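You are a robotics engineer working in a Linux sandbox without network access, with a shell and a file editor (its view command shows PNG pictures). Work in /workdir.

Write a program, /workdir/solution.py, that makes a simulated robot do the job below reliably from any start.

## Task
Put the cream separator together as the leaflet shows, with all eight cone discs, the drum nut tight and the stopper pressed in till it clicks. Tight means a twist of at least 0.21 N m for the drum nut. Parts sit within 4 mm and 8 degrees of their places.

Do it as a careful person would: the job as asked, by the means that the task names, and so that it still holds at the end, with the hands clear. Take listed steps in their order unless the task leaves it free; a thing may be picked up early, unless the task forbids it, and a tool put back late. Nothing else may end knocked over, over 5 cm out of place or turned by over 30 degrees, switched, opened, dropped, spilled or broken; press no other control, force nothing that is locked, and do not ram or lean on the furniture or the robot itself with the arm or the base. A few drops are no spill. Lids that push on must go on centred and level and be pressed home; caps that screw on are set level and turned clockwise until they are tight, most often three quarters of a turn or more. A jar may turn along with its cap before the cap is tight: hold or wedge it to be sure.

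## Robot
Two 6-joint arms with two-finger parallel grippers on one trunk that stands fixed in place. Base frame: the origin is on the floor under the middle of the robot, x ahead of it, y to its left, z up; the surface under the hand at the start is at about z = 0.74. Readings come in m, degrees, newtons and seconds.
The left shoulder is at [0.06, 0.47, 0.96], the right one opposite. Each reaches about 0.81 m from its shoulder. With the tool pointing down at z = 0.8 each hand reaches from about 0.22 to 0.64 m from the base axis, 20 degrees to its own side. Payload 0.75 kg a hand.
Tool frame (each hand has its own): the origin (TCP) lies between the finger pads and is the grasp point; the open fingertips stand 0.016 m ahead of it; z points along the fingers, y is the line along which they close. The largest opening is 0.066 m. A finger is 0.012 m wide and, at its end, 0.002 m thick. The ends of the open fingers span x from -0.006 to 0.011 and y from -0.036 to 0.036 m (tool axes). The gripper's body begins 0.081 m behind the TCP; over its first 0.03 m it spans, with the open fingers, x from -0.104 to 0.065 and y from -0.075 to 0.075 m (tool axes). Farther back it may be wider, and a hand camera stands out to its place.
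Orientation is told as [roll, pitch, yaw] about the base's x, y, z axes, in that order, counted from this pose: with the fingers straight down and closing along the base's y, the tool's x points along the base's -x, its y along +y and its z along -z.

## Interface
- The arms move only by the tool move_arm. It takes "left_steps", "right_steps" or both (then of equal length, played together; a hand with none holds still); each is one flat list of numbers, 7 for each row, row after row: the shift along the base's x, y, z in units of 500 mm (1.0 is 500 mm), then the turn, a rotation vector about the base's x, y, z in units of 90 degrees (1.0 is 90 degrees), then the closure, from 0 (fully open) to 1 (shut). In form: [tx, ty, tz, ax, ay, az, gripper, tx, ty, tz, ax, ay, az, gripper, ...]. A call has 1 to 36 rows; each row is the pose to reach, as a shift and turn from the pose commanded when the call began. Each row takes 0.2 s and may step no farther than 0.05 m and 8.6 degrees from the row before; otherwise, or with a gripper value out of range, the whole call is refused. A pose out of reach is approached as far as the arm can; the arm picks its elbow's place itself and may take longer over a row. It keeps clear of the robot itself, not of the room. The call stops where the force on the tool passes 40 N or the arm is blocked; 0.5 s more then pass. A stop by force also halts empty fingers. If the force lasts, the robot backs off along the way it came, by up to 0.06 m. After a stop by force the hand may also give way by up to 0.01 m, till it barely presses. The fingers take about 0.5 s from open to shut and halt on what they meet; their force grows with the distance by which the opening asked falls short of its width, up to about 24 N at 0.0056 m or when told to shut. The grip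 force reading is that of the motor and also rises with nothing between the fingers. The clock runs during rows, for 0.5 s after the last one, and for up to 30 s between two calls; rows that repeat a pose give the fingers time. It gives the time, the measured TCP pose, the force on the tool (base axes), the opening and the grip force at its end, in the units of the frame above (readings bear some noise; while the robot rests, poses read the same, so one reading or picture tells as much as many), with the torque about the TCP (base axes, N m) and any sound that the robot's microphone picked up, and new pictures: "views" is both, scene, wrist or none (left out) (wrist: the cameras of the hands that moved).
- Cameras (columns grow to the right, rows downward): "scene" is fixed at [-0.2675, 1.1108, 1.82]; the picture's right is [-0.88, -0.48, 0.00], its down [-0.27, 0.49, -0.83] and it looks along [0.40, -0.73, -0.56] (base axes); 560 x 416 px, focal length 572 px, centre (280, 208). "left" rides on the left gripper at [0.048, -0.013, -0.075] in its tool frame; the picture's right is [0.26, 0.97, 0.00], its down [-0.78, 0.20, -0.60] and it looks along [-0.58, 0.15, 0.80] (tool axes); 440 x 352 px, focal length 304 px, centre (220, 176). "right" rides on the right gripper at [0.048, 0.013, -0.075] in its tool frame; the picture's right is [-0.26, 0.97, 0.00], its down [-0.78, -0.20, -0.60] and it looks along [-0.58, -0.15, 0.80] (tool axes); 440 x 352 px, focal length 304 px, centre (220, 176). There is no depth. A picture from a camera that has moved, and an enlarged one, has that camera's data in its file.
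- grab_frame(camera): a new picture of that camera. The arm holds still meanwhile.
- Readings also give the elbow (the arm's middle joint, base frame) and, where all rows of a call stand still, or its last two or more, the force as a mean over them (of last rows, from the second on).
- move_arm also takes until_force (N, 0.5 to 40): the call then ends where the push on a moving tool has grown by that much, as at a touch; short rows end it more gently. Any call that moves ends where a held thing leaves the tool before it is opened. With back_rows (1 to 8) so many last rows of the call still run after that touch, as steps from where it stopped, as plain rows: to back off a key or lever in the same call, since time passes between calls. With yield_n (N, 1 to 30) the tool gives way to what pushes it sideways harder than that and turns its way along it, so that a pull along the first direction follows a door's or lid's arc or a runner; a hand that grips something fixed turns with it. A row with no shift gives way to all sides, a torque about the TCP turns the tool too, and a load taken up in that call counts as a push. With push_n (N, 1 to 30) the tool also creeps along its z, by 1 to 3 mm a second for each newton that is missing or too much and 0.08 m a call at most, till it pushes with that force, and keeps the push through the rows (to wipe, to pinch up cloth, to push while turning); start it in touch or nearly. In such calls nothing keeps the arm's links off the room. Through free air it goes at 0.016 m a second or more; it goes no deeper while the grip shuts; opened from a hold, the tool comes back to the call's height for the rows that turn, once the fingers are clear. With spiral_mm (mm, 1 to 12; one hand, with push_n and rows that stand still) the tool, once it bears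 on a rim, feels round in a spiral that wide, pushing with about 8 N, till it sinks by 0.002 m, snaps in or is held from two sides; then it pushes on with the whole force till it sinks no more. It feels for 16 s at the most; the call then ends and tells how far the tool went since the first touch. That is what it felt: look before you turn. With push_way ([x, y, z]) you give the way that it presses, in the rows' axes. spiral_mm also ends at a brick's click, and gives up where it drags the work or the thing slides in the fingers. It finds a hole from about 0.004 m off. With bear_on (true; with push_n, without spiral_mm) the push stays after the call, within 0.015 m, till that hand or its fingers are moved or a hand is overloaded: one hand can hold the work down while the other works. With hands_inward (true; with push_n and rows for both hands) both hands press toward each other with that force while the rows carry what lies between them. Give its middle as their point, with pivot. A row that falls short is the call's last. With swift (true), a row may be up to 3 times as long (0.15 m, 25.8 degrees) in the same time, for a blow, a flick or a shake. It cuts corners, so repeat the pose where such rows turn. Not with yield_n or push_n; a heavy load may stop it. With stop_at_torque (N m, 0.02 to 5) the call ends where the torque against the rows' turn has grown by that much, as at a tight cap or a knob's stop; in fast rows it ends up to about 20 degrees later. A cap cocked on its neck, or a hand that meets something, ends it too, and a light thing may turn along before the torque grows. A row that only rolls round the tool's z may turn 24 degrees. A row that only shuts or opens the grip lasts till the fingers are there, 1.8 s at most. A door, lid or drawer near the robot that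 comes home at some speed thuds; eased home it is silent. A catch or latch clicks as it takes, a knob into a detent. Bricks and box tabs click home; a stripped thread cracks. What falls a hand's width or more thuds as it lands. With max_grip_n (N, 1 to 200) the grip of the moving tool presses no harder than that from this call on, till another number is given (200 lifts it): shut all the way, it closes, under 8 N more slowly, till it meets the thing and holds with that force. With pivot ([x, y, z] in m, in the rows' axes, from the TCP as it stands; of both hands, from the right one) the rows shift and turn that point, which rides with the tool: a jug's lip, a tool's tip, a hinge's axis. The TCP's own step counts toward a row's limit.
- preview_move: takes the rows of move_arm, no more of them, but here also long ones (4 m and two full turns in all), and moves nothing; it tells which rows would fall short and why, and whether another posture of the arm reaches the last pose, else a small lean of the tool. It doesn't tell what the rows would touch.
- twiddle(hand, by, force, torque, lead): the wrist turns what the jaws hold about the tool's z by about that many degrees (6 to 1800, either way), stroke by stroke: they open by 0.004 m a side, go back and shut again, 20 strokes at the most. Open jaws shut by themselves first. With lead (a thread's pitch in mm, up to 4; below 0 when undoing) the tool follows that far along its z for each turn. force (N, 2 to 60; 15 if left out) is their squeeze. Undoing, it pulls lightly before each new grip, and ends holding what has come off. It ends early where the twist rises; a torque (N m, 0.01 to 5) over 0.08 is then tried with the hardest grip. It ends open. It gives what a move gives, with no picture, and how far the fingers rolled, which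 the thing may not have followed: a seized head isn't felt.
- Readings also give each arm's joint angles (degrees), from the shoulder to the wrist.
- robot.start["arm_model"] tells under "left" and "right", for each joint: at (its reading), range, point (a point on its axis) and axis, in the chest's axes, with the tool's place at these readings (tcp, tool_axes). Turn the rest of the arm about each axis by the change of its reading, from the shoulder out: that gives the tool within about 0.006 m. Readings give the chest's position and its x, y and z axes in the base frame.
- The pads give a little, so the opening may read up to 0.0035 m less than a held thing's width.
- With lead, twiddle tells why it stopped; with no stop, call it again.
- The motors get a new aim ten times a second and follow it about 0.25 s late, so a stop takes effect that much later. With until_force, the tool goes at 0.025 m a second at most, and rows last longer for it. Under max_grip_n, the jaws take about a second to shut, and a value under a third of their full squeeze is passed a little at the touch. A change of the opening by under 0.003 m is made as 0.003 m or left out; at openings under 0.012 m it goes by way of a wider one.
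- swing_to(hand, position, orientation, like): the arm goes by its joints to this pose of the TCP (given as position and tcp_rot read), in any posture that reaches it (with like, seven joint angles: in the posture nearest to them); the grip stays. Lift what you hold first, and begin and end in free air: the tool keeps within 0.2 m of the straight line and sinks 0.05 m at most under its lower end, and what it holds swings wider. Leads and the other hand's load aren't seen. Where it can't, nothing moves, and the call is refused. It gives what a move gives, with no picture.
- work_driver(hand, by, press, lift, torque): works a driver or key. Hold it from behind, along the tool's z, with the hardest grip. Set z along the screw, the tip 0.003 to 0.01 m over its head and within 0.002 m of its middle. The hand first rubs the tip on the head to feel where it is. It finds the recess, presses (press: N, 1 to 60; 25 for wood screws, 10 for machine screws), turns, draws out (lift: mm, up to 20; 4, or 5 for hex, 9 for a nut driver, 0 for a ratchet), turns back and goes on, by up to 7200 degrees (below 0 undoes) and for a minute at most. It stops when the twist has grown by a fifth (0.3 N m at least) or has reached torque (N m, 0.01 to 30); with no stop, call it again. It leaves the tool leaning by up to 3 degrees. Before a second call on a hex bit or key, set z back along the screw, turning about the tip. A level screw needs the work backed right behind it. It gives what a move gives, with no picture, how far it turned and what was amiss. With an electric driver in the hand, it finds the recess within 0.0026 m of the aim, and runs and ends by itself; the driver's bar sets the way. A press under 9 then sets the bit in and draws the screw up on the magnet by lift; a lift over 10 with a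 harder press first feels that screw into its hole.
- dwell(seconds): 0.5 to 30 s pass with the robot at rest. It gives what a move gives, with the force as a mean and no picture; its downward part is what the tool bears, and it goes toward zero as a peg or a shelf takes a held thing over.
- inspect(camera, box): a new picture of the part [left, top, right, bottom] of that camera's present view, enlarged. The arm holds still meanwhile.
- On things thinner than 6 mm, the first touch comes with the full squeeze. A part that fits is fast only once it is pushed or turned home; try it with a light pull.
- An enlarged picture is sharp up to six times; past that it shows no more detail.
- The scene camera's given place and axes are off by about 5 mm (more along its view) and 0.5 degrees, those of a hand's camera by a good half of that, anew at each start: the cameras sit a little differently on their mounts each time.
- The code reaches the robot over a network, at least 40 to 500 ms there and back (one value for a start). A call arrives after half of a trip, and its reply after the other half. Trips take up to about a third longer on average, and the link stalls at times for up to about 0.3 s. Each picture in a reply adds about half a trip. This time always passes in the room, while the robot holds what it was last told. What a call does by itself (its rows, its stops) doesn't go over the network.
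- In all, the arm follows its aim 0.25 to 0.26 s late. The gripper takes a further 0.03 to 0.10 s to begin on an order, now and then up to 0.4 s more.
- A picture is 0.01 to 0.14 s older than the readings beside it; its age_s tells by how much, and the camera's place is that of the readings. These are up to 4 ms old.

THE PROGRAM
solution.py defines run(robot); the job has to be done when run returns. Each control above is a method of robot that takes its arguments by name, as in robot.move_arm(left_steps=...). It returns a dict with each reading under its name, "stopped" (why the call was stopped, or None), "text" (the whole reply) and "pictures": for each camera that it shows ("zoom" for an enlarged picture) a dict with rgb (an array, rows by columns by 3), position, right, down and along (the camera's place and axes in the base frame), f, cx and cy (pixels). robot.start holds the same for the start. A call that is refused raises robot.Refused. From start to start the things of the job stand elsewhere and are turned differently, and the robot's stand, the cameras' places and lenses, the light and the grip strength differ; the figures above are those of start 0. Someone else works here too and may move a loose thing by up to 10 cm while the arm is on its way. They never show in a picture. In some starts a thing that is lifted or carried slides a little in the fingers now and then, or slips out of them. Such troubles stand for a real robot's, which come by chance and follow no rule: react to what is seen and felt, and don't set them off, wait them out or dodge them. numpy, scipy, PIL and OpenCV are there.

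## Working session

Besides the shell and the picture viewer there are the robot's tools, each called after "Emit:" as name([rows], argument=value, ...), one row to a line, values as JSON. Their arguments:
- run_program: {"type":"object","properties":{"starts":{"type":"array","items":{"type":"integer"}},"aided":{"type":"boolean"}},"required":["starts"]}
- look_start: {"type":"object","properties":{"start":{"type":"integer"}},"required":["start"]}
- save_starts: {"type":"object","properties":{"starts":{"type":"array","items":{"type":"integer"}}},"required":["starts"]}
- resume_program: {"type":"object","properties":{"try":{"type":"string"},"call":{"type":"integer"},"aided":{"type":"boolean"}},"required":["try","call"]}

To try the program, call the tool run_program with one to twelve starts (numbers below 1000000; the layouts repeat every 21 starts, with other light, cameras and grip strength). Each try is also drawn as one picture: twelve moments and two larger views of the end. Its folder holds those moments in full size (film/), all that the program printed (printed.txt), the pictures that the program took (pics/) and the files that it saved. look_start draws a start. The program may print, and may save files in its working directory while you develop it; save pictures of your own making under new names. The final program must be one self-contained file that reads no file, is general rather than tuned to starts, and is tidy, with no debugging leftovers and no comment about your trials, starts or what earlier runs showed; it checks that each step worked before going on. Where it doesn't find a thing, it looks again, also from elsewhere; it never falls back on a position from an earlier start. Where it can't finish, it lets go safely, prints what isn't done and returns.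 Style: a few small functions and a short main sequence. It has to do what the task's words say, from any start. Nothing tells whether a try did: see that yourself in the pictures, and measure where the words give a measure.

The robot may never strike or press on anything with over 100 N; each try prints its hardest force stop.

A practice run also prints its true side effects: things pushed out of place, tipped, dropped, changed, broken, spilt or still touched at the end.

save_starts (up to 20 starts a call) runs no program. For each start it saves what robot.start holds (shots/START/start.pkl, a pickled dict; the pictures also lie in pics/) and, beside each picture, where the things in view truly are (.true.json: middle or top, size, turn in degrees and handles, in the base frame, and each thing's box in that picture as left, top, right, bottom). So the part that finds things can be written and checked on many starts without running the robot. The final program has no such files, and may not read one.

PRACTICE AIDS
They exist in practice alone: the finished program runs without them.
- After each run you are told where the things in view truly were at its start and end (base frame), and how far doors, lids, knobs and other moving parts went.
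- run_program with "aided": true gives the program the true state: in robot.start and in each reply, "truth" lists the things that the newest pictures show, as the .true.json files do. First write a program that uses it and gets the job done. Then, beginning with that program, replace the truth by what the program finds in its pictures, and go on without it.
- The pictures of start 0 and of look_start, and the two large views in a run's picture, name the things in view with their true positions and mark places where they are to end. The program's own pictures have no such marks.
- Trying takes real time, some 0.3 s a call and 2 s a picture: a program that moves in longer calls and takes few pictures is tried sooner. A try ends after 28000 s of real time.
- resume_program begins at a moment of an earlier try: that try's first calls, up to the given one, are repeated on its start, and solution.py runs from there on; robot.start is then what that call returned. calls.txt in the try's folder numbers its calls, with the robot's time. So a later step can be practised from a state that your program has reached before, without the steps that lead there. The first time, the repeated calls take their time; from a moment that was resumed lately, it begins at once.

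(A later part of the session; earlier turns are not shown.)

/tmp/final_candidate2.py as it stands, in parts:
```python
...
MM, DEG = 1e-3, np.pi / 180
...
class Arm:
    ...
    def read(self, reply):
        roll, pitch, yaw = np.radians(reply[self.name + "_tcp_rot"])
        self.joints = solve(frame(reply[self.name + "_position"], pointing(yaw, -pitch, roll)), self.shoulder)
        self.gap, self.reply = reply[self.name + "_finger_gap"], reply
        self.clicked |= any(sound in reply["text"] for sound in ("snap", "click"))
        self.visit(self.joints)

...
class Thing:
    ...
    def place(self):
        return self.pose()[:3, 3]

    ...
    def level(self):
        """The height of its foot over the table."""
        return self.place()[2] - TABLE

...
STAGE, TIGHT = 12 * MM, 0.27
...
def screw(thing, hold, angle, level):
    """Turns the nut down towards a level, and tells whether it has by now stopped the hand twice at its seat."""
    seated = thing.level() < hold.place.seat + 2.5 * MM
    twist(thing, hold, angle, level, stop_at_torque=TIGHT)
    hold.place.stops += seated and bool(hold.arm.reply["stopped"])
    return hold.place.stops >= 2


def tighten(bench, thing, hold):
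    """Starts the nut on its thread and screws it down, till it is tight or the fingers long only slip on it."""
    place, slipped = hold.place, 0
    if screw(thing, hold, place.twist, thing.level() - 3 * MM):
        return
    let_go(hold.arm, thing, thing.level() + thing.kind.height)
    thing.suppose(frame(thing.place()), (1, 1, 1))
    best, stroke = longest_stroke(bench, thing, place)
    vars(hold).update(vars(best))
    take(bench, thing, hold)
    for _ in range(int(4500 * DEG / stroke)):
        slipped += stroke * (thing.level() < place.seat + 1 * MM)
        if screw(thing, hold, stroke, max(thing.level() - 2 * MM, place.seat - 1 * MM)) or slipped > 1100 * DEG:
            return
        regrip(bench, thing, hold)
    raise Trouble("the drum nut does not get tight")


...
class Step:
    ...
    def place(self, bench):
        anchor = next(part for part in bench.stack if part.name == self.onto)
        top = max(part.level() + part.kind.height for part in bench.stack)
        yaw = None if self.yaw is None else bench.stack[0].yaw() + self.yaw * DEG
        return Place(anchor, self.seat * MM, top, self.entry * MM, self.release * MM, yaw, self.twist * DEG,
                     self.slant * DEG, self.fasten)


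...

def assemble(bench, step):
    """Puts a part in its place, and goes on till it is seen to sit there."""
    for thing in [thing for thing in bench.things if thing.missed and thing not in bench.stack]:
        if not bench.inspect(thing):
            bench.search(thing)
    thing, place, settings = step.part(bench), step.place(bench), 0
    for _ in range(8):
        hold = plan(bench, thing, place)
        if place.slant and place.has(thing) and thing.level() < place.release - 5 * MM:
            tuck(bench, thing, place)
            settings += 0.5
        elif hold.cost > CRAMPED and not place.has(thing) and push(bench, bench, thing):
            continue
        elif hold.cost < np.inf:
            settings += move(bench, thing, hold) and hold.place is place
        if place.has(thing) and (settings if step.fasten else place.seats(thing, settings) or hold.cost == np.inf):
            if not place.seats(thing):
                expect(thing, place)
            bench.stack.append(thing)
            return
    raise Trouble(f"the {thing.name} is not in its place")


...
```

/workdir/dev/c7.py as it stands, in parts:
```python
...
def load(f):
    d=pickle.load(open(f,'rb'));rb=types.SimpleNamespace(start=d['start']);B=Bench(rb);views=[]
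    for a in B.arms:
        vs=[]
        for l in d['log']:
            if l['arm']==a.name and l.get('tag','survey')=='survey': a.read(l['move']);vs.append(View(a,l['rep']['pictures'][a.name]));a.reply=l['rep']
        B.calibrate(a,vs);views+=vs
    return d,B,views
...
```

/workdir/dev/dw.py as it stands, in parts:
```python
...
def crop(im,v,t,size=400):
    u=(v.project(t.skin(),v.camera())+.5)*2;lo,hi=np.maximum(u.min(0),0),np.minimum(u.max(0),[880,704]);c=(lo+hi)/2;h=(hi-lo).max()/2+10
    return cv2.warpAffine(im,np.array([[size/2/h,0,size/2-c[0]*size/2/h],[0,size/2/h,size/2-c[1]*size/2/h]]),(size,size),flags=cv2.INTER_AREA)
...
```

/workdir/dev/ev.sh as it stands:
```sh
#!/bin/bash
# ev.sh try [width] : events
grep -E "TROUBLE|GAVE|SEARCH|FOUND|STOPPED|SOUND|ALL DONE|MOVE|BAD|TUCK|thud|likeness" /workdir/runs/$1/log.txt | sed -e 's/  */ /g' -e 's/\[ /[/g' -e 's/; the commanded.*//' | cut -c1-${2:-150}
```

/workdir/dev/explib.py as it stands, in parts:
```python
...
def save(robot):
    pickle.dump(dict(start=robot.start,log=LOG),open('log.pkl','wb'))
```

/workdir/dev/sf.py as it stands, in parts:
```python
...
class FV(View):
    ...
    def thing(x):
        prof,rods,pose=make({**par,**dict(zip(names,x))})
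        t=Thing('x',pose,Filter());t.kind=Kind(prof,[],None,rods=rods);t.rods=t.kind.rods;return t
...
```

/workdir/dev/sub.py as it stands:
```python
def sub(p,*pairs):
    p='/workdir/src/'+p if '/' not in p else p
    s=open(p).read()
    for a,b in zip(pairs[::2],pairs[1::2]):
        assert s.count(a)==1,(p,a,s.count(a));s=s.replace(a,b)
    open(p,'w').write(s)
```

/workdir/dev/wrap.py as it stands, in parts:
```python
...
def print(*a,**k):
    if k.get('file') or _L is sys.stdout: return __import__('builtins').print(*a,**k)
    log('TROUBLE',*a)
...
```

View /workdir/runs/057_start83/film.png

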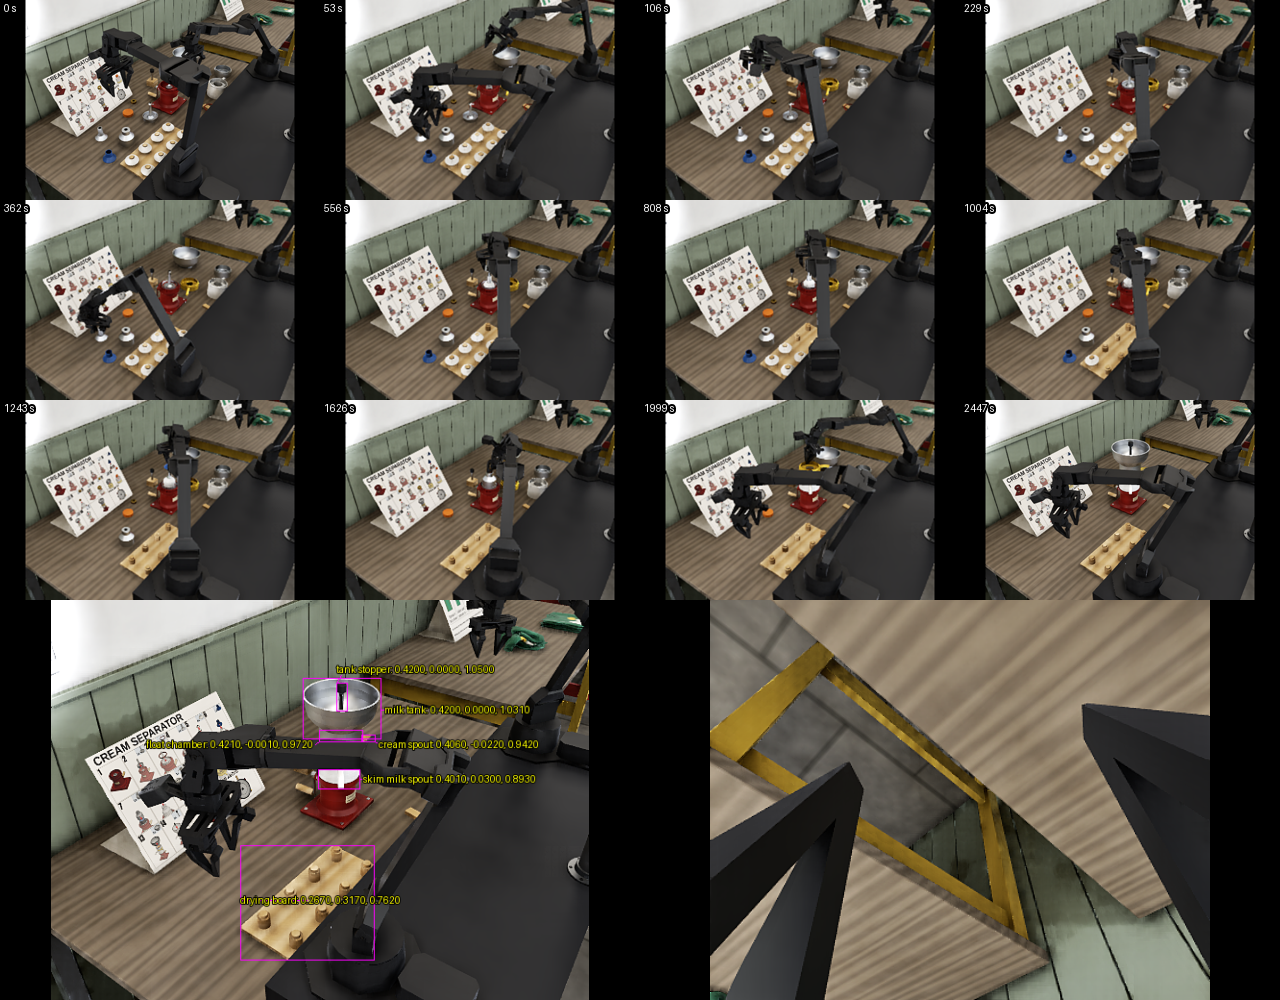

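```bash
cd /workdir; cat dev/wrap.py | head -120; for d in $(ls -d runs/05[0-5]*); do printf "%s " $d; grep -ciE "stopped.*torque|torque against" $d/log.txt; done
```

```text
# ---- development wrapper
import pickle,time,os,sys,io
np.set_printoptions(precision=1,suppress=True,linewidth=200)
_L=open('log.txt','w');_N=[0];_T0=time.time();_VIEWS=[];_B=[None];_SEEN=set()
def log(*a): print(f'[{_N[0]}]',*a,file=_L,flush=True)
TN={'necked top disc':'necked disc','milk float':'float','milk tank':'bowl','tank stopper':'stopper'}
class _Robot:
    def __init__(s,r): s.r=r;s.start=r.start;s.Refused=r.Refused
    def __getattr__(s,n):
        f=getattr(s.r,n)
        def g(**k):
            _N[0]+=1
            try: rep=f(**k)
            except Exception as e:
                log('REFUSED',n,e);raise
            if k.get('push_n'): log('PUSH',k['push_n'],rep['right_position'],rep['right_ft_force'],rep['right_finger_gap'],[t['foot_top_z'] for t in rep.get('truth',[]) if 'stopper' in t['name']])
            if rep.get('stopped'): log('STOPPED',rep['stopped'])
            for key in rep:
                if 'sound' in key or 'heard' in key: log('SOUND',rep[key])
            t=' | '.join(l for l in rep['text'].split('\n') if l and not l.startswith(('left_','right_','chest','time_s','truth','picture','right joints','left joints')))
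            if t not in _SEEN or any(w in t for w in('click','thud','crack','short')): _SEEN.add(t);log('TEXT',t[:400])
            return rep
        return g
class _P(pickle.Pickler):
    def persistent_id(s,o):
        if isinstance(o,_Robot): return ('robot',)
        if isinstance(o,Kind): return ('kind',[n for n,k in KINDS.items() if k is o][0])
        if isinstance(o,type) and o.__name__ in('Bench','Arm','Thing','Filter','Hold','Step','Place','View','Fit'): return ('cls',o.__name__)
    def reducer_override(s,o):
        if type(o).__name__ in('Bench','Arm','Thing','Filter','Hold','Step','Place','View','Fit'):
            d=dict(o.__dict__)
            if 'reply' in d: d['reply']={k:v for k,v in d['reply'].items() if k!='pictures'}
            return object.__new__,(type(o),),d
        return NotImplemented
def _load(f,robot):
    class U(pickle.Unpickler):
        def persistent_load(s,p): return robot if p[0]=='robot' else KINDS[p[1]] if p[0]=='kind' else globals()[p[1]]
    r=U(open(f,'rb')).load()
    for t in r[0].things: t.__dict__.setdefault('missed',False)
    for a in r[0].arms: a.__dict__.setdefault('retreat',Z);a.__dict__.setdefault('clicked',False);a.__dict__.setdefault('commanded',a.aim)
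    if 'edge' not in r[0].__dict__: r[0].edge=min(t.place()[1]-t.kind.radius for t in r[0].things)
    return r
def checkpoint(bench,tag,extra=None):
    pickle.dump(_SAG,open('sag.pkl','wb'))
    _P(open(f'ck_{tag}.pkl','wb')).dump((bench,_N[0],extra));log('CHECKPOINT',tag,f'{time.time()-_T0:.0f}s')
def _draw(view,things,scale=2):
    im=cv2.resize(view.rgb[...,::-1],None,fx=scale,fy=scale,interpolation=cv2.INTER_CUBIC).copy()
    for t in things:
        if not t.kind.rims or not view.faces(t): continue
        P,_=view.outline(t,things)
        for u in view.project(P,view.camera())[::2]: cv2.circle(im,tuple(int(x) for x in np.round(((u+.5)*scale-.5)*16)),28 if t.holder else 18,(255,255,0) if t.holder else (0,255,0),-1,cv2.LINE_AA,4)
    return im
def _wrap(cls,name):
    def deco(w):
        f=getattr(cls,name) if cls else globals()[name]
        g=lambda *a,**k: w(f,*a,**k)
        if cls: setattr(cls,name,g)
        else: globals()[name]=g
    return deco
def _tilt(R): return np.array([R[0,2],R[1,2]])/DEG
def _rel(bench,t):
    p=t.pose();return f'{t.name} rel {((p[:3,3]-[*bench.stack[0].place()[:2],TABLE])/MM).round(1)} lean {_tilt(p).round(1)}' if bench.stack else ''
@_wrap(Bench,'measure')
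def _(f,b,view,thing,*a,**k):
    fit=f(b,view,thing,*a,**k);_VIEWS.append((thing,fit));return fit
_CUR=[None]
@_wrap(Bench,'picture')
def _(f,b,arm):
    v=f(b,arm);_LV[0]=v
    if DRAW and _CUR[0]: _P(open(f'v_{_N[0]:04d}.pkl','wb')).dump((b,arm,arm.reply['pictures'][arm.name],*_CUR[0]))
    return v
_LV=[None]
@_wrap(Bench,'look')
def _(f,b,arm,thing,*a,**k):
    _VIEWS.clear();_CUR[0]=(thing,a);p0=thing.local();ok=f(b,arm,thing,*a,**k);_CUR[0]=None;view=_LV[0];fit=Fit(view,thing,b.things)
    ch=np.concatenate([thing.local()[:3,3]-p0[:3,3],turn_between(p0,thing.local())])
    log('  look',arm.name[0],'held' if thing.holder else 'free','' if ok else 'BAD',f'sup {fit.support:.2f}/{fit.size:.0f} ch',(ch*[1e3,1e3,1e3,57,57,57]).round(1),_rel(b,thing),'|',' '.join(f'{t.name.split()[-1][:4]}:{x.support:.2f}/{x.size:.0f}/{x.surprise:.0f}' for t,x in _VIEWS if x.size>100 and not x.good(.5)))
    tr=arm.reply.get('truth')
    if tr:
        c=[t for t in tr if TN.get(t['name'],t['name'])==thing.name]
        if c:
            t=min(c,key=lambda t:np.linalg.norm(t['centre']-thing.place()-thing.kind.height/2*Z));log('     truth',t['centre'],t['foot_top_z'],'yaw',t['yaw'],'tilt',t['tilt'],'est',(thing.place()+thing.pose()[:3,2]*thing.kind.height/2).round(4).tolist(),round(thing.yaw()/DEG))
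    if DRAW: cv2.imwrite(f'look_{_N[0]:04d}.jpg',_draw(view,b.things),[1,88])
    return ok
def print(*a,**k):
    if k.get('file') or _L is sys.stdout: return __import__('builtins').print(*a,**k)
    log('TROUBLE',*a)
@_wrap(Bench,'search')
def _(f,b,t): log(' SEARCH',t.name,t.place().round(3).tolist());r=f(b,t);log(' FOUND',t.name,t.place().round(3).tolist());return r
@_wrap(Bench,'likeness')
def _(f,b,t,place,*a):
    r=f(b,t,place,*a)
    if b.stack and r[0]>.27: log('  likeness',r[1][:3,3].round(3).tolist(),round(np.degrees(np.arccos(min(r[1][2,2],1)))),round(r[0],2),a[-1])
    return r
@_wrap(None,'move')
def _(f,b,t,h,*a):
    log(' MOVE',t.name,t.place().round(3).tolist(),h.arm.name,f'cost {h.cost:.1f} tilt {h.tilt/DEG:.0f} side {h.side} az {h.taking/DEG:.0f} {h.putting/DEG:.0f} to {h.place.anchor.name} {h.place.anchor.place()[:2].round(3).tolist()}');r=f(b,t,h,*a)
    log(' MOVED',r,_rel(b,t),f'yaw {(t.yaw()-b.stack[0].yaw())/DEG:.0f} aside {h.place.aside(t)/MM:.1f} over {(t.highest()-h.place.seat)/MM:.1f}');return r
@_wrap(Arm,'settle')
def _(f,arm,pose,point=(0,0,0),*a,**k):
    e=lambda: (apply(arm.tool(),np.array(point))-apply(pose,np.array(point)))/MM
    e0=e();n=_N[0];r=f(arm,pose,point,*a,**k);log('  settle',e0,'->',e(),'rot',turn_between(pose,arm.tool())/DEG,'calls',_N[0]-n,'F',arm.reply[arm.name+'_ft_force']);return r
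@_wrap(Arm,'straight')
def _(f,arm,pose,*a,**k):
    r=f(arm,pose,*a,**k);log('  straight to z',round((pose[2,3]-TABLE)/MM,1),'err',(arm.tool()[:3,3]-pose[:3,3])/MM,'F',arm.reply[arm.name+'_ft_force'],'gap',round(arm.gap/MM,1),_held(arm));return r
@_wrap(Arm,'bear_down')
def _(f,arm,pose,point):
    s0=arm.send
    def send(*a,**k):
        r=s0(*a,**k);log('   PRESS at',(apply(arm.tool(),point)-apply(pose,point))/MM,'rot',turn_between(pose,arm.tool())/DEG,'F',arm.reply[arm.name+'_ft_force'],'gap',round(arm.gap/MM,1));return r
    arm.send=send
    try: return f(arm,pose,point)
    finally: del arm.send
@_wrap(Arm,'grip')
def _(f,arm,gap,*a,**k):
    p=arm.tool()[:3,3];r=f(arm,gap,*a,**k);log('  grip',round(gap/MM,1),'->',round(arm.gap/MM,1),arm.reply[arm.name+'_finger_force'],'moved',(arm.tool()[:3,3]-p)/MM);return r
@_wrap(Bench,'go')
def _(f,b,arm,goal,*a,**k):
    t=time.time();r=f(b,arm,goal,*a,**k);log('  go',arm.name,(goal/DEG).round(),'err',(arm.tool()[:3,3]-arm.tool(goal)[:3,3])/MM,f'{time.time()-t:.1f}s');return r
runs/050_start63 4
runs/050_start64 4
runs/050_start66 4
runs/050_start67 4
runs/051_start68 4
runs/051_start70 4
runs/051_start71 4
runs/051_start72 4
runs/051_start74 4
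runs/051_start76 5
runs/052_start0 runs/053_start0 runs/054_start73 0
runs/054_start77 4
runs/054_start78 4
runs/054_start79 0
runs/054_start81 18
runs/054_start82 4
runs/055_start65 8
runs/055_start69 4
runs/055_start73 5
runs/055_start75 4
runs/055_start80 4
runs/055_start81 4grep: runs/052_start0/log.txt: No such file or directory
grep: runs/053_start0/log.txt: No such file or directory
```

```bash
cd /workdir; grep -iE "torque|twist" runs/055_start73/log.txt | cut -c1-260 | head -30; cat dev/sum.sh
```

```text
[81]   twist az 80 got 81 foot 117.8 F [13.1, 11.1, 1.5] M [0.1, 0.12, 0.12]
[82]   twist az 64 got 64 foot 109.8 F [12.5, 11.5, -1.5] M [0.02, 0.13, 0.1]
[83]   twist az 72 got 72 foot 110.2 F [-12.4, -9.3, 0.4] M [0.03, -0.08, -0.16]
[705]   twist az -72 got -51 foot 205.0 F [4.1, -10.0, -4.6] M [0.01, 0.15, 0.11]
[722]   twist az -12 got -13 foot 204.1 F [-10.3, -13.7, -0.7] M [-0.03, 0.08, 0.17]
[732]   twist az -12 got -13 foot 203.8 F [-10.1, -15.6, 1.5] M [-0.01, -0.03, 0.18]
[740]   twist az -12 got -13 foot 203.9 F [-11.0, -16.0, 0.0] M [0.1, -0.08, 0.19]
[748]   twist az -12 got -13 foot 203.2 F [-10.5, -15.6, 0.6] M [0.02, -0.12, 0.16]
[756]   twist az -12 got -13 foot 202.6 F [-11.9, -17.1, 0.0] M [-0.01, 0.05, 0.21]
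[765]   twist az -12 got -13 foot 202.2 F [-11.3, -17.1, 0.5] M [-0.05, 0.05, 0.19]
[772]   twist az -12 got -13 foot 201.9 F [-11.2, -16.6, -0.2] M [-0.01, 0.03, 0.19]
[781]   twist az -12 got -13 foot 201.1 F [-11.6, -16.8, -0.1] M [-0.03, -0.05, 0.23]
[788]   twist az -12 got -13 foot 200.6 F [-11.5, -16.5, -0.3] M [-0.03, 0.01, 0.16]
[796]   twist az -12 got -13 foot 200.2 F [-11.2, -16.2, -0.7] M [-0.04, -0.11, 0.11]
[803]   twist az -12 got -13 foot 199.9 F [-10.3, -16.4, 0.5] M [0.04, 0.02, 0.2]
[810]   twist az -12 got -13 foot 199.5 F [-12.1, -16.7, -0.1] M [0.02, 0.02, 0.15]
[819]   twist az -12 got -13 foot 198.5 F [-11.7, -16.8, -0.1] M [-0.05, 0.01, 0.2]
[826]   twist az -12 got -12 foot 197.6 F [-9.4, -13.7, 1.5] M [0.01, 0.0, 0.2]
[856] STOPPED stopped in row 3 (right hand): the torque grew by the amount asked; the commanded pose is now the measured one
[856] TEXT stopped in row 3 (right hand): the torque grew by the amount asked; the commanded pose is now the measured one
[856]   twist az 12 got 75 foot 197.9 F [-13.5, -12.6, -5.4] M [0.0, -0.17, -0.1]
[869] STOPPED stopped in row 3 (right hand): the torque grew by the amount asked; the commanded pose is now the measured one
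[869]   twist az -12 got 104 foot 198.4 F [-15.2, -9.4, 1.1] M [-0.02, -0.22, -0.15]
[877] STOPPED stopped in row 8 (right hand): the torque grew by the amount asked; the commanded pose is now the measured one
[877] TEXT stopped in row 8 (right hand): the torque grew by the amount asked; the commanded pose is now the measured one
[877]   twist az -12 got 74 foot 198.3 F [-9.4, -7.5, 0.1] M [-0.05, -0.18, -0.07]
#!/bin/bash
# sum.sh tries... : only the unusual events
for t in "$@"; do echo "== $t"; /workdir/dev/ev.sh $t 135 | awk '/ MOVE /{k=$3" "$4; if($0~/MOVE peck/){print;next}; if($0~/cone disc/){if($0~/0\.8[5-9][0-9]*\] /)print;next}; if($0~/to mark/&&$0!~/stopper/)next; if(k==last||$0~/cost ([5-9]|[1-9][0-9])\./)print; last=k;next} /MOVED True/{next} /likeness/{next} {print}' | cut -c1-125; done
```

```bash
cd /workdir; cp -r src /tmp/src_bak10; python3 - <<'E'
exec(open('dev/sub.py').read())
sub('i_work.py','''        if screw(thing, hold, stroke, max(thing.level() - 2 * MM, place.seat - 1 * MM)) or slipped > 1100 * DEG:
            return
''','''        if screw(thing, hold, stroke, max(thing.level() - 2 * MM, place.seat - 1 * MM)):
            return
        if slipped > 1100 * DEG:
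            return print("the fingers only slip on the drum nut, so its twist is not measured")
''','''    hold.place.stops += seated and bool(hold.arm.reply["stopped"])
''','''    if seated and hold.arm.reply["stopped"]:
        hold.place.stops += 1
        print(f"the drum nut has stopped the hand with a twist of {TIGHT} N m")
''')
sub('j_job.py','''            assemble(bench, step)
    except Trouble as trouble:
''','''            assemble(bench, step)
        print("The separator is together, and its stopper has clicked.")
    except Trouble as trouble:
''')
E
cat src/*.py > solution.py; python3 -c "import solution"; diff /tmp/final_candidate2.py solution.py; cp solution.py /tmp/final_candidate3.py
```

```text
1807c1807,1809
<     hold.place.stops += seated and bool(hold.arm.reply["stopped"])
---
>     if seated and hold.arm.reply["stopped"]:
>         hold.place.stops += 1
>         print(f"the drum nut has stopped the hand with a twist of {TIGHT} N m")
1823c1825
<         if screw(thing, hold, stroke, max(thing.level() - 2 * MM, place.seat - 1 * MM)) or slipped > 1100 * DEG:
---
>         if screw(thing, hold, stroke, max(thing.level() - 2 * MM, place.seat - 1 * MM)):
1824a1827,1828
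>         if slipped > 1100 * DEG:
>             return print("the fingers only slip on the drum nut, so its twist is not measured")
2054a2059
>         print("The separator is together, and its stopper has clicked.")
```

```bash
cd /workdir; python3 - <<'E'
from PIL import Image
ims=[Image.open(f'runs/057_start{s}/film.png').crop((50,600,590,1000)) for s in (84,85,86,87)]
W=Image.new('RGB',(1080,800))
for i,m in enumerate(ims): W.paste(m,(540*(i%2),400*(i//2)))
W.save('/tmp/ends.png')
E
```

```text
(no output)
```

View /tmp/ends.png

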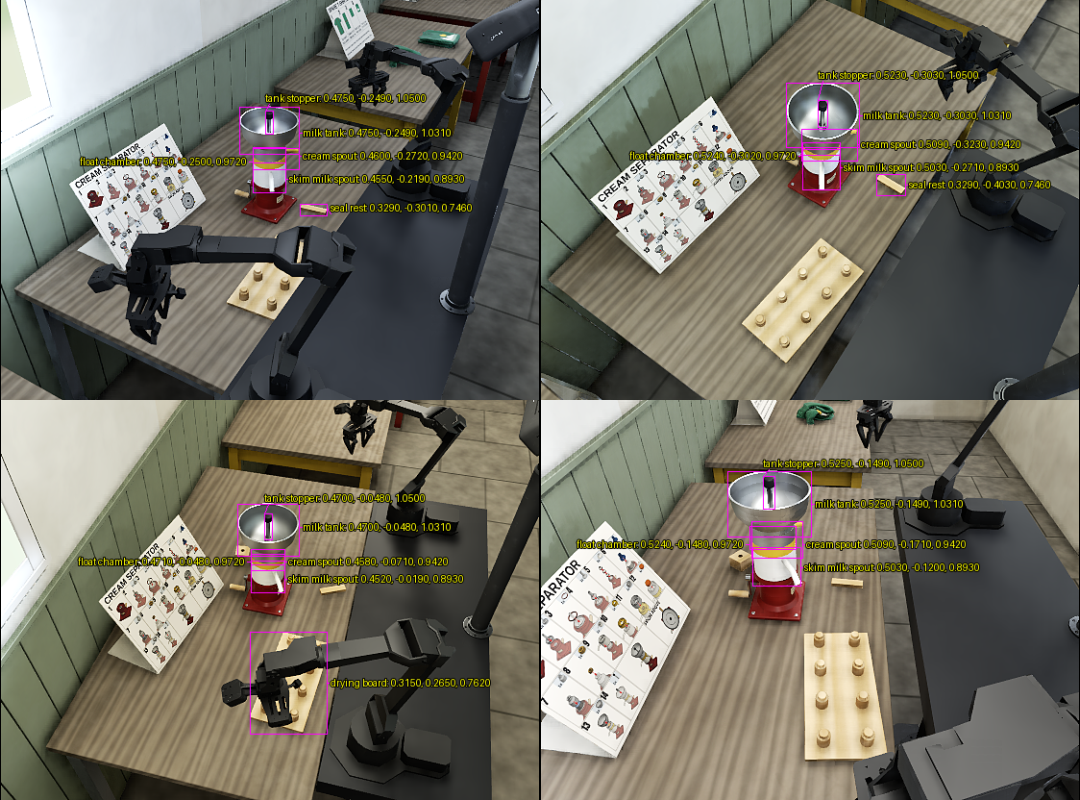

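Emit:
run_program(starts=[88,89,90,91,92,93])

```text
start 88: the program ran to its end; ended at 1926 s after 1097 calls; force stops 0; side effects: none; picture: runs/058_start88/film.png
truly, at the start (base frame, m): drum base middle [0.311, -0.202, 0.787], turned 31.0 degrees; sealing ring middle [0.33, -0.334, 0.754], turned -89.0 degrees; disc carrier middle [0.597, -0.036, 0.769], turned 110.0 degrees; cone disc middle [0.262, 0.218, 0.771], turned -94.0 degrees; cone disc middle [0.256, 0.132, 0.771], turned -94.0 degrees; cone disc middle [0.25, 0.046, 0.771], turned -94.0 degrees; cone disc middle [0.244, -0.039, 0.771], turned -94.0 degrees; cone disc middle [0.348, 0.212, 0.771], turned -94.0 degrees; cone disc middle [0.342, 0.126, 0.771], turned -94.0 degrees; cone disc middle [0.336, 0.04, 0.771], turned -94.0 degrees; cone disc middle [0.33, -0.046, 0.771], turned -94.0 degrees; necked top disc middle [0.637, -0.193, 0.759], turned 158.0 degrees; drum hood middle [0.581, 0.193, 0.777], turned 161.0 degrees; skim milk spout middle [0.284, -0.502, 0.779], turned -80.0 degrees; cream spout middle [0.481, -0.45, 0.756], turned -62.0 degrees; float chamber middle [0.404, -0.785, 0.76], turned 153.0 degrees
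truly, at the end (base frame, m): drum hood middle [0.474, -0.249, 0.899], turned 80.0 degrees; skim milk spout middle [0.452, -0.22, 0.893], turned 126.0 degrees; cream spout middle [0.459, -0.27, 0.942], turned -124.0 degrees; float chamber middle [0.474, -0.248, 0.972], turned -161.0 degrees; milk float middle [0.476, -0.246, 0.973], turned 29.0 degrees; milk tank middle [0.475, -0.248, 1.031], turned -152.0 degrees; drum nut middle [0.473, -0.25, 0.943], turned 117.0 degrees; tank stopper middle [0.475, -0.248, 1.05], turned -66.0 degrees; seal rest middle [0.33, -0.334, 0.746], turned 1.0 degrees
the drum nut has stopped the hand with a twist of 0.27 N m
the drum nut has stopped the hand with a twist of 0.27 N m
The separator is together, and its stopper has clicked.

start 89: the program ran to its end; ended at 2225 s after 1230 calls; force stops 0; side effects: none; picture: runs/058_start89/film.png
truly, at the start (base frame, m): drum base middle [0.333, -0.158, 0.787], turned 173.0 degrees; sealing ring middle [0.315, -0.269, 0.754], turned -83.0 degrees; disc carrier middle [0.63, -0.027, 0.769], turned -141.0 degrees; cone disc middle [0.299, 0.247, 0.771], turned -88.0 degrees; cone disc middle [0.302, 0.161, 0.771], turned -88.0 degrees; cone disc middle [0.305, 0.075, 0.771], turned -88.0 degrees; cone disc middle [0.308, -0.011, 0.771], turned -88.0 degrees; cone disc middle [0.385, 0.25, 0.771], turned -88.0 degrees; cone disc middle [0.388, 0.164, 0.771], turned -88.0 degrees; cone disc middle [0.391, 0.078, 0.771], turned -88.0 degrees; cone disc middle [0.394, -0.008, 0.771], turned -88.0 degrees; necked top disc middle [0.611, 0.083, 0.759], turned -138.0 degrees; drum hood middle [0.528, 0.243, 0.777], turned 42.0 degrees; skim milk spout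 middle [0.343, -0.425, 0.779], turned -103.0 degrees; cream spout middle [0.531, -0.449, 0.756], turned -128.0 degrees; float chamber middle [0.347, -0.714, 0.76], turned -51.0 degrees
truly, at the end (base frame, m): drum hood middle [0.524, -0.199, 0.899], turned -23.0 degrees; skim milk spout middle [0.504, -0.17, 0.893], turned 124.0 degrees; cream spout middle [0.509, -0.223, 0.942], turned -125.0 degrees; float chamber middle [0.525, -0.201, 0.972], turned 94.0 degrees; milk tank middle [0.525, -0.2, 1.031], turned 38.0 degrees; tank stopper middle [0.525, -0.2, 1.05], turned -178.0 degrees; seal rest middle [0.314, -0.27, 0.746], turned 7.0 degrees
the necked disc is not where it was
the drum nut has stopped the hand with a twist of 0.27 N m
the drum nut has stopped the hand with a twist of 0.27 N m
the right arm stopped in row 12 (right hand): the held thing left the tool; the commanded pose is now the measured one
The separator is together, and its stopper has clicked.

start 90: the program ran to its end; ended at 2480 s after 1268 calls; force stops 0; side effects: none; picture: runs/058_start90/film.png
truly, at the start (base frame, m): drum base middle [0.326, -0.103, 0.787], turned -84.0 degrees; sealing ring middle [0.333, -0.22, 0.754], turned -104.0 degrees; disc carrier middle [0.588, -0.086, 0.769], turned 115.0 degrees; cone disc middle [0.247, 0.266, 0.771], turned -89.0 degrees; cone disc middle [0.248, 0.18, 0.771], turned -89.0 degrees; cone disc middle [0.249, 0.094, 0.771], turned -89.0 degrees; cone disc middle [0.251, 0.008, 0.771], turned -89.0 degrees; cone disc middle [0.333, 0.267, 0.771], turned -89.0 degrees; cone disc middle [0.334, 0.181, 0.771], turned -89.0 degrees; cone disc middle [0.335, 0.095, 0.771], turned -89.0 degrees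; cone disc middle [0.337, 0.009, 0.771], turned -89.0 degrees; necked top disc middle [0.495, -0.014, 0.759], turned -1.0 degrees; drum hood middle [0.44, 0.189, 0.777], turned 71.0 degrees; skim milk spout middle [0.289, -0.422, 0.779], turned -66.0 degrees; cream spout middle [0.449, -0.359, 0.756], turned -88.0 degrees; float chamber middle [0.469, -0.621, 0.76], turned 59.0 degrees
truly, at the end (base frame, m): skim milk spout middle [0.452, -0.121, 0.893], turned 126.0 degrees; cream spout middle [0.458, -0.174, 0.942], turned -124.0 degrees; float chamber middle [0.474, -0.152, 0.972], turned 160.0 degrees; milk float middle [0.475, -0.151, 0.973], turned 22.0 degrees; milk tank middle [0.474, -0.152, 1.031], turned 24.0 degrees; tank stopper middle [0.474, -0.152, 1.05], turned -138.0 degrees; stopper holder middle [0.563, -0.387, 0.757], turned -105.0 degrees
the drum nut has stopped the hand with a twist of 0.27 N m
the drum nut has stopped the hand with a twist of 0.27 N m
The separator is together, and its stopper has clicked.

start 91: the program ran to its end; ended at 2611 s after 1212 calls; force stops 0; side effects: none; picture: runs/058_start91/film.png
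truly, at the start (base frame, m): drum base middle [0.259, -0.193, 0.787], turned 4.0 degrees; sealing ring middle [0.297, -0.328, 0.754], turned -106.0 degrees; disc carrier middle [0.672, -0.29, 0.769], turned 58.0 degrees; cone disc middle [0.258, 0.212, 0.771], turned -88.0 degrees; cone disc middle [0.26, 0.126, 0.771], turned -88.0 degrees; cone disc middle [0.263, 0.04, 0.771], turned -88.0 degrees; cone disc middle [0.344, 0.215, 0.771], turned -88.0 degrees; cone disc middle [0.346, 0.129, 0.771], turned -88.0 degrees; cone disc middle [0.349, 0.043, 0.771], turned -88.0 degrees; cone disc middle [0.351, -0.043, 0.771], turned -88.0 degrees; necked top disc middle [0.449, 0.263, 0.759], turned -134.0 degrees; drum hood middle [0.464, -0.066, 0.777], turned -55.0 degrees; skim milk spout middle [0.28, -0.523, 0.779], turned -89.0 degrees; cream spout middle [0.471, -0.436, 0.756], turned -13.0 degrees; float chamber middle [0.421, -0.785, 0.76], turned 96.0 degrees; milk float middle [0.604, -0.141, 0.749], turned 29.0 degrees
truly, at the end (base frame, m): skim milk spout middle [0.453, -0.221, 0.893], turned 125.0 degrees; cream spout middle [0.458, -0.273, 0.942], turned -125.0 degrees; float chamber middle [0.474, -0.252, 0.972], turned 159.0 degrees; milk tank middle [0.473, -0.252, 1.031], turned 12.0 degrees; drum nut middle [0.473, -0.25, 0.943], turned -128.0 degrees; tank stopper middle [0.473, -0.252, 1.05], turned 164.0 degrees; seal rest middle [0.296, -0.329, 0.746], turned -16.0 degrees
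the drum base is not where it was
the drum nut has stopped the hand with a twist of 0.27 N m
the drum nut has stopped the hand with a twist of 0.27 N m
The separator is together, and its stopper has clicked.

start 92: the program ran to its end; ended at 1970 s after 1092 calls; force stops 0; side effects: none; picture: runs/058_start92/film.png
truly, at the start (base frame, m): drum base middle [0.315, -0.116, 0.787], turned -99.0 degrees; sealing ring middle [0.271, -0.215, 0.754], turned -88.0 degrees; disc carrier middle [0.632, -0.179, 0.769], turned -62.0 degrees; cone disc middle [0.248, 0.249, 0.771], turned -89.0 degrees; cone disc middle [0.249, 0.163, 0.771], turned -89.0 degrees; cone disc middle [0.251, 0.077, 0.771], turned -89.0 degrees; cone disc middle [0.253, -0.009, 0.771], turned -89.0 degrees; cone disc middle [0.334, 0.251, 0.771], turned -89.0 degrees; cone disc middle [0.335, 0.165, 0.771], turned -89.0 degrees; cone disc middle [0.337, 0.079, 0.771], turned -89.0 degrees; cone disc middle [0.339, -0.007, 0.771], turned -89.0 degrees; necked top disc middle [0.556, 0.006, 0.759], turned -94.0 degrees; drum hood middle [0.487, 0.137, 0.777], turned -108.0 degrees; skim milk spout middle [0.278, -0.362, 0.779], turned -91.0 degrees; cream spout middle [0.435, -0.373, 0.756], turned -82.0 degrees; float chamber middle [0.39, -0.578, 0.76], turned -34.0 degrees
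truly, at the end (base frame, m): skim milk spout middle [0.453, -0.119, 0.893], turned 123.0 degrees; cream spout middle [0.457, -0.171, 0.942], turned -124.0 degrees; float chamber middle [0.473, -0.148, 0.972], turned -26.0 degrees; milk float middle [0.474, -0.149, 0.973], turned 136.0 degrees; milk tank middle [0.473, -0.149, 1.031], turned 123.0 degrees; tank stopper middle [0.473, -0.149, 1.05], turned -59.0 degrees
the drum nut has stopped the hand with a twist of 0.27 N m
the drum nut has stopped the hand with a twist of 0.27 N m
The separator is together, and its stopper has clicked.

start 93: the program ran to its end; ended at 2280 s after 1240 calls; force stops 0; side effects: none; picture: runs/058_start93/film.png
truly, at the start (base frame, m): drum base middle [0.316, -0.115, 0.787], turned -155.0 degrees; sealing ring middle [0.384, -0.252, 0.754], turned -73.0 degrees; disc carrier middle [0.675, -0.261, 0.769], turned 102.0 degrees; cone disc middle [0.308, 0.262, 0.771], turned -90.0 degrees; cone disc middle [0.308, 0.176, 0.771], turned -90.0 degrees; cone disc middle [0.308, 0.09, 0.771], turned -90.0 degrees; cone disc middle [0.309, 0.004, 0.771], turned -90.0 degrees; cone disc middle [0.394, 0.263, 0.771], turned -90.0 degrees; cone disc middle [0.394, 0.177, 0.771], turned -90.0 degrees; cone disc middle [0.394, 0.091, 0.771], turned -90.0 degrees; cone disc middle [0.395, 0.005, 0.771], turned -90.0 degrees; necked top disc middle [0.562, 0.011, 0.759], turned -43.0 degrees; drum hood middle [0.659, 0.136, 0.777], turned 51.0 degrees; skim milk spout middle [0.352, -0.429, 0.779], turned -87.0 degrees; cream spout middle [0.553, -0.396, 0.756], turned -81.0 degrees; float chamber middle [0.392, -0.621, 0.76], turned 13.0 degrees
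truly, at the end (base frame, m): skim milk spout middle [0.502, -0.169, 0.893], turned 124.0 degrees; cream spout middle [0.507, -0.22, 0.942], turned -126.0 degrees; float chamber middle [0.523, -0.197, 0.972], turned 38.0 degrees; milk float middle [0.523, -0.198, 0.973], turned 138.0 degrees; milk tank middle [0.524, -0.197, 1.031], turned -17.0 degrees; tank stopper middle [0.524, -0.197, 1.05], turned -134.0 degrees
the drum nut has stopped the hand with a twist of 0.27 N m
the drum nut has stopped the hand with a twist of 0.27 N m
The separator is together, and its stopper has clicked.
```

```bash
cd /workdir; grep -nE "MOVED|truth" runs/055_start69/log.txt | tail -50 | cut -c1-200; ls shots | head -30; python3 - <<'E'
import json
d=json.load(open('/workdir/shots/0/pics/000_scene.true.json')) if __import__('os').path.exists('/workdir/shots/0/pics/000_scene.true.json') else None
print(json.dumps(d)[:2500] if d else 'none')
E
```

```text
804:[766]      truth [0.282, -0.104, 0.777] [0.74, 0.815] yaw 22.0 tilt 0 est [0.2789, -0.1007, 0.7781] -47
808:[769]      truth [0.283, -0.104, 0.8] [0.762, 0.837] yaw 22.0 tilt 0 est [0.2801, -0.101, 0.8003] -47
811:[772]      truth [0.472, -0.151, 1.004] [0.966, 1.042] yaw -98.0 tilt 0 est [0.4704, -0.1467, 1.0039] -167
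826:[782]      truth [0.472, -0.15, 0.917] [0.879, 0.955] yaw -97.0 tilt 0 est [0.4696, -0.1458, 0.917] -167
833:[788]      truth [0.474, -0.15, 0.9] [0.862, 0.937] yaw -98.0 tilt 0 est [0.4716, -0.1455, 0.8983] -167
838:[794]      truth [0.474, -0.15, 0.899] [0.862, 0.937] yaw -98.0 tilt 0 est [0.4715, -0.1453, 0.899] -168
839:[794]  MOVED True drum hood rel [  1.4   1.  121.5] lean [-0.3 -0.3] yaw -168 aside 1.3 over -0.2
949:[919]  MOVED True drum nut rel [  1.    0.2 196.9] lean [-0.1 -0.7] yaw -5 aside 0.4 over -0.4
956:[923]      truth [0.289, -0.422, 0.779] [0.74, 0.819] yaw -66.0 tilt 0 est [0.2731, -0.3867, 0.7793] -66
962:[926]      truth [0.289, -0.422, 0.779] [0.74, 0.819] yaw -66.0 tilt 0 est [0.2731, -0.3863, 0.7793] -66
966:[929]      truth [0.287, -0.42, 0.801] [0.76, 0.841] yaw -68.0 tilt 1 est [0.2719, -0.3847, 0.8009] -68
969:[932]      truth [0.451, -0.12, 1.012] [0.971, 1.052] yaw 124.0 tilt 1 est [0.4697, -0.1459, 1.0114] 125
986:[947]      truth [0.452, -0.12, 0.911] [0.871, 0.952] yaw 125.0 tilt 1 est [0.4709, -0.1452, 0.9106] 125
991:[951]      truth [0.452, -0.121, 0.894] [0.854, 0.934] yaw 125.0 tilt 1 est [0.4713, -0.1472, 0.8924] 125
996:[957]      truth [0.453, -0.121, 0.893] [0.854, 0.933] yaw 124.0 tilt 0 est [0.4705, -0.146, 0.8924] 124
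997:[957]  MOVED True skim milk spout rel [  0.2  -0.2 112.9] lean [0.  0.2] yaw 124 aside 0.4 over -0.9
1004:[960]      truth [0.449, -0.359, 0.756] [0.74, 0.773] yaw -88.0 tilt 0 est [0.4471, -0.3282, 0.7561] -88
1010:[965]      truth [0.449, -0.359, 0.756] [0.74, 0.773] yaw -88.0 tilt 0 est [0.447, -0.328, 0.756] -88
1014:[968]      truth [0.453, -0.357, 0.78] [0.762, 0.798] yaw -88.0 tilt 1 est [0.4514, -0.3268, 0.7795] -87
1017:[970]      truth [0.457, -0.17, 0.99] [0.972, 1.008] yaw -126.0 tilt 1 est [0.4708, -0.1442, 0.9899] -125
1024:[976]      truth [0.457, -0.173, 0.957] [0.938, 0.976] yaw -125.0 tilt 2 est [0.4713, -0.1465, 0.9556] -125
1031:[988]      truth [0.457, -0.171, 0.944] [0.925, 0.962] yaw -125.0 tilt 1 est [0.47, -0.145, 0.9424] -125
1036:[994]      truth [0.457, -0.171, 0.942] [0.926, 0.959] yaw -125.0 tilt 0 est [0.4706, -0.1453, 0.9414] -125
1037:[994]  MOVED True cream spout rel [  0.3   0.7 185. ] lean [0.2 0.1] yaw -125 aside 0.8 over -0.8
1044:[997]      truth [0.469, -0.621, 0.76] [0.74, 0.781] yaw 59.0 tilt 0 est [0.4704, -0.618, 0.7604] 3
1050:[1005]      truth [0.469, -0.621, 0.76] [0.74, 0.781] yaw 59.0 tilt 0 est [0.4705, -0.618, 0.7603] 8
1054:[1008]      truth [0.47, -0.625, 0.782] [0.761, 0.803] yaw 55.0 tilt 0 est [0.4712, -0.6217, 0.7818] 5
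1057:[1010]      truth [0.472, -0.151, 1.002] [0.981, 1.024] yaw 101.0 tilt 1 est [0.4706, -0.1467, 1.0008] 52
1060:[1012]      truth [0.47, -0.148, 0.986] [0.964, 1.007] yaw 100.0 tilt 1 est [0.4684, -0.1441, 0.985] 54
1065:[1016]      truth [0.472, -0.149, 0.974] [0.953, 0.995] yaw 100.0 tilt 0 est [0.4711, -0.1445, 0.9728] 54
1070:[1022]      truth [0.472, -0.148, 0.972] [0.952, 0.993] yaw 100.0 tilt 0 est [0.4708, -0.1441, 0.9717] 54
1071:[1022]  MOVED True float chamber rel [  0.5   1.9 211.4] lean [0.1 0.1] yaw 54 aside 1.1 over -0.2
1078:[1026]      truth [0.589, 0.081, 0.749] [0.74, 0.758] yaw 119.0 tilt 0 est [0.584, 0.0862, 0.749] 4
1084:[1039]      truth [0.589, 0.081, 0.749] [0.74, 0.758] yaw 119.0 tilt 0 est [0.5841, 0.0864, 0.749] 3
1088:[1047]      truth [0.589, 0.08, 0.771] [0.762, 0.78] yaw 119.0 tilt 0 est [0.5841, 0.0847, 0.7707] 3
1091:[1050]      truth [0.281, -0.105, 0.77] [0.76, 0.78] yaw 70.0 tilt 2 est [0.2791, -0.102, 0.7692] -46
1094:[1052]      truth [0.281, -0.106, 0.758] [0.747, 0.768] yaw 70.0 tilt 2 est [0.2782, -0.1024, 0.7572] -45
1099:[1057]      truth [0.283, -0.108, 0.749] [0.74, 0.758] yaw 70.0 tilt 0 est [0.2808, -0.1041, 0.7484] -45
1104:[1065]      truth [0.283, -0.108, 0.749] [0.74, 0.758] yaw 70.0 tilt 0 est [0.2809, -0.1043, 0.7498] -45
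1105:[1065]  MOVED True float rel [-189.4   42.     0.8] lean [ 0.  -1.5] yaw -45 aside 3.0 over 1.5
1110:[1068]      truth [0.283, -0.108, 0.749] [0.74, 0.758] yaw 70.0 tilt 0 est [0.2806, -0.1053, 0.7504] -46
1116:[1076]      truth [0.283, -0.108, 0.749] [0.74, 0.758] yaw 70.0 tilt 0 est [0.2807, -0.1046, 0.75] -46
1120:[1081]      truth [0.285, -0.107, 0.771] [0.761, 0.781] yaw 70.0 tilt 2 est [0.2825, -0.1044, 0.7722] -46
1123:[1084]      truth [0.474, -0.148, 1.022] [1.012, 1.031] yaw 35.0 tilt 0 est [0.473, -0.144, 1.0216] -82
1130:[1090]      truth [0.473, -0.147, 0.994] [0.983, 1.005] yaw 35.0 tilt 3 est [0.4709, -0.1435, 0.9936] -82
1135:[1095]      truth [0.472, -0.148, 0.985] [0.976, 0.995] yaw 34.0 tilt 1 est [0.4706, -0.1444, 0.9848] -82
1140:[1101]      truth [0.472, -0.148, 0.973] [0.964, 0.982] yaw 35.0 tilt 0 est [0.4711, -0.1437, 0.9715] -82
1141:[1101]  MOVED True float rel [  1.    2.3 222.5] lean [-1.1 -0.1] yaw -82 aside 0.6 over -1.0
1168:[1136]  MOVED True bowl rel [ -0.4   2.2 246.8] lean [0.1 0.1] yaw 39 aside 0.9 over 0.6
1236:[1216]  MOVED True stopper rel [ -0.6   4.3 258.7] lean [ 0.3 -1.4] yaw 84 aside 2.1 over -0.1
0
1
10
11
12
13
14
15
16
17
18
19
2
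3
4
5
6
7
8
9
{"time_s": 0.0, "things": [{"name": "drum base", "centre": [0.257, -0.197, 0.787], "size": [0.078, 0.078, 0.095], "yaw": -101.0, "tilt": 0, "foot_top_z": [0.74, 0.835], "box": [318, 215, 344, 250]}, {"name": "sealing ring", "centre": [0.329, -0.301, 0.754], "size": [0.07, 0.07, 0.004], "yaw": -83.0, "tilt": 0, "foot_top_z": [0.752, 0.756], "box": [313, 208, 335, 221]}, {"name": "disc carrier", "centre": [0.436, -0.054, 0.769], "size": [0.058, 0.058, 0.058], "yaw": -20.0, "tilt": 0, "foot_top_z": [0.74, 0.798], "box": [247, 233, 266, 256]}, {"name": "cone disc", "centre": [0.239, 0.172, 0.771], "size": [0.058, 0.057, 0.018], "yaw": -88.0, "tilt": 0, "foot_top_z": [0.762, 0.78], "box": [267, 308, 272, 321]}, {"name": "cone disc", "centre": [0.243, 0.086, 0.771], "size": [0.058, 0.057, 0.018], "yaw": -88.0, "tilt": 0, "foot_top_z": [0.762, 0.78], "box": [294, 285, 303, 301]}, {"name": "cone disc", "centre": [0.246, 0.0, 0.771], "size": [0.058, 0.057, 0.018], "yaw": -88.0, "tilt": 0, "foot_top_z": [0.762, 0.78], "box": [295, 266, 316, 282]}, {"name": "cone disc", "centre": [0.25, -0.086, 0.771], "size": [0.058, 0.057, 0.018], "yaw": -88.0, "tilt": 0, "foot_top_z": [0.762, 0.78], "box": [308, 249, 328, 263]}, {"name": "cone disc", "centre": [0.325, 0.175, 0.771], "size": [0.058, 0.057, 0.018], "yaw": -88.0, "tilt": 0, "foot_top_z": [0.762, 0.78], "box": [238, 295, 260, 312]}, {"name": "cone disc", "centre": [0.329, 0.089, 0.771], "size": [0.058, 0.057, 0.018], "yaw": -88.0, "tilt": 0, "foot_top_z": [0.762, 0.78], "box": [253, 275, 270, 291]}, {"name": "cone disc", "centre": [0.332, 0.003, 0.771], "size": [0.058, 0.057, 0.018], "yaw": -88.0, "tilt": 0, "foot_top_z": [0.762, 0.78]}, {"name": "cone disc", "centre": [0.336, -0.083, 0.771], "size": [0.058, 0.057, 0.018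], "yaw": -88.0, "tilt": 0, "foot_top_z": [0.762, 0.78], "box": [292, 241, 301, 255]}, {"name": "necked top disc", "centre": [0.615, -0.008, 0.759], "size": [0.058, 0.057, 0.038], "yaw": -7.0, "tilt": 0, "foot_top_z": [0.74, 0.778], "box": [189, 228, 208, 247]}, {"name": "drum hood", "centre": [0.486, 0.125, 0.777], "size": [0.069, 0.069, 0.075], "yaw": -179.0, "tilt": 0, "foot_top_z": [0.74, 0.815], "box": [196, 255, 222, 288]}, {"name": "skim milk spout", "centre": [0.352, -0.483, 0.779], "size": [0.18, 0.108, 0.079], "yaw": 139.0, "tilt": 0, "foot_top_z": [0.74, 0.819], "box": [320, 159, 353, 195]}, {"name": "cream spout", "centre": [0.707, -0.306, 0.756], "size": [0.161, 0.108, 0.033], "yaw": 31.0,
```

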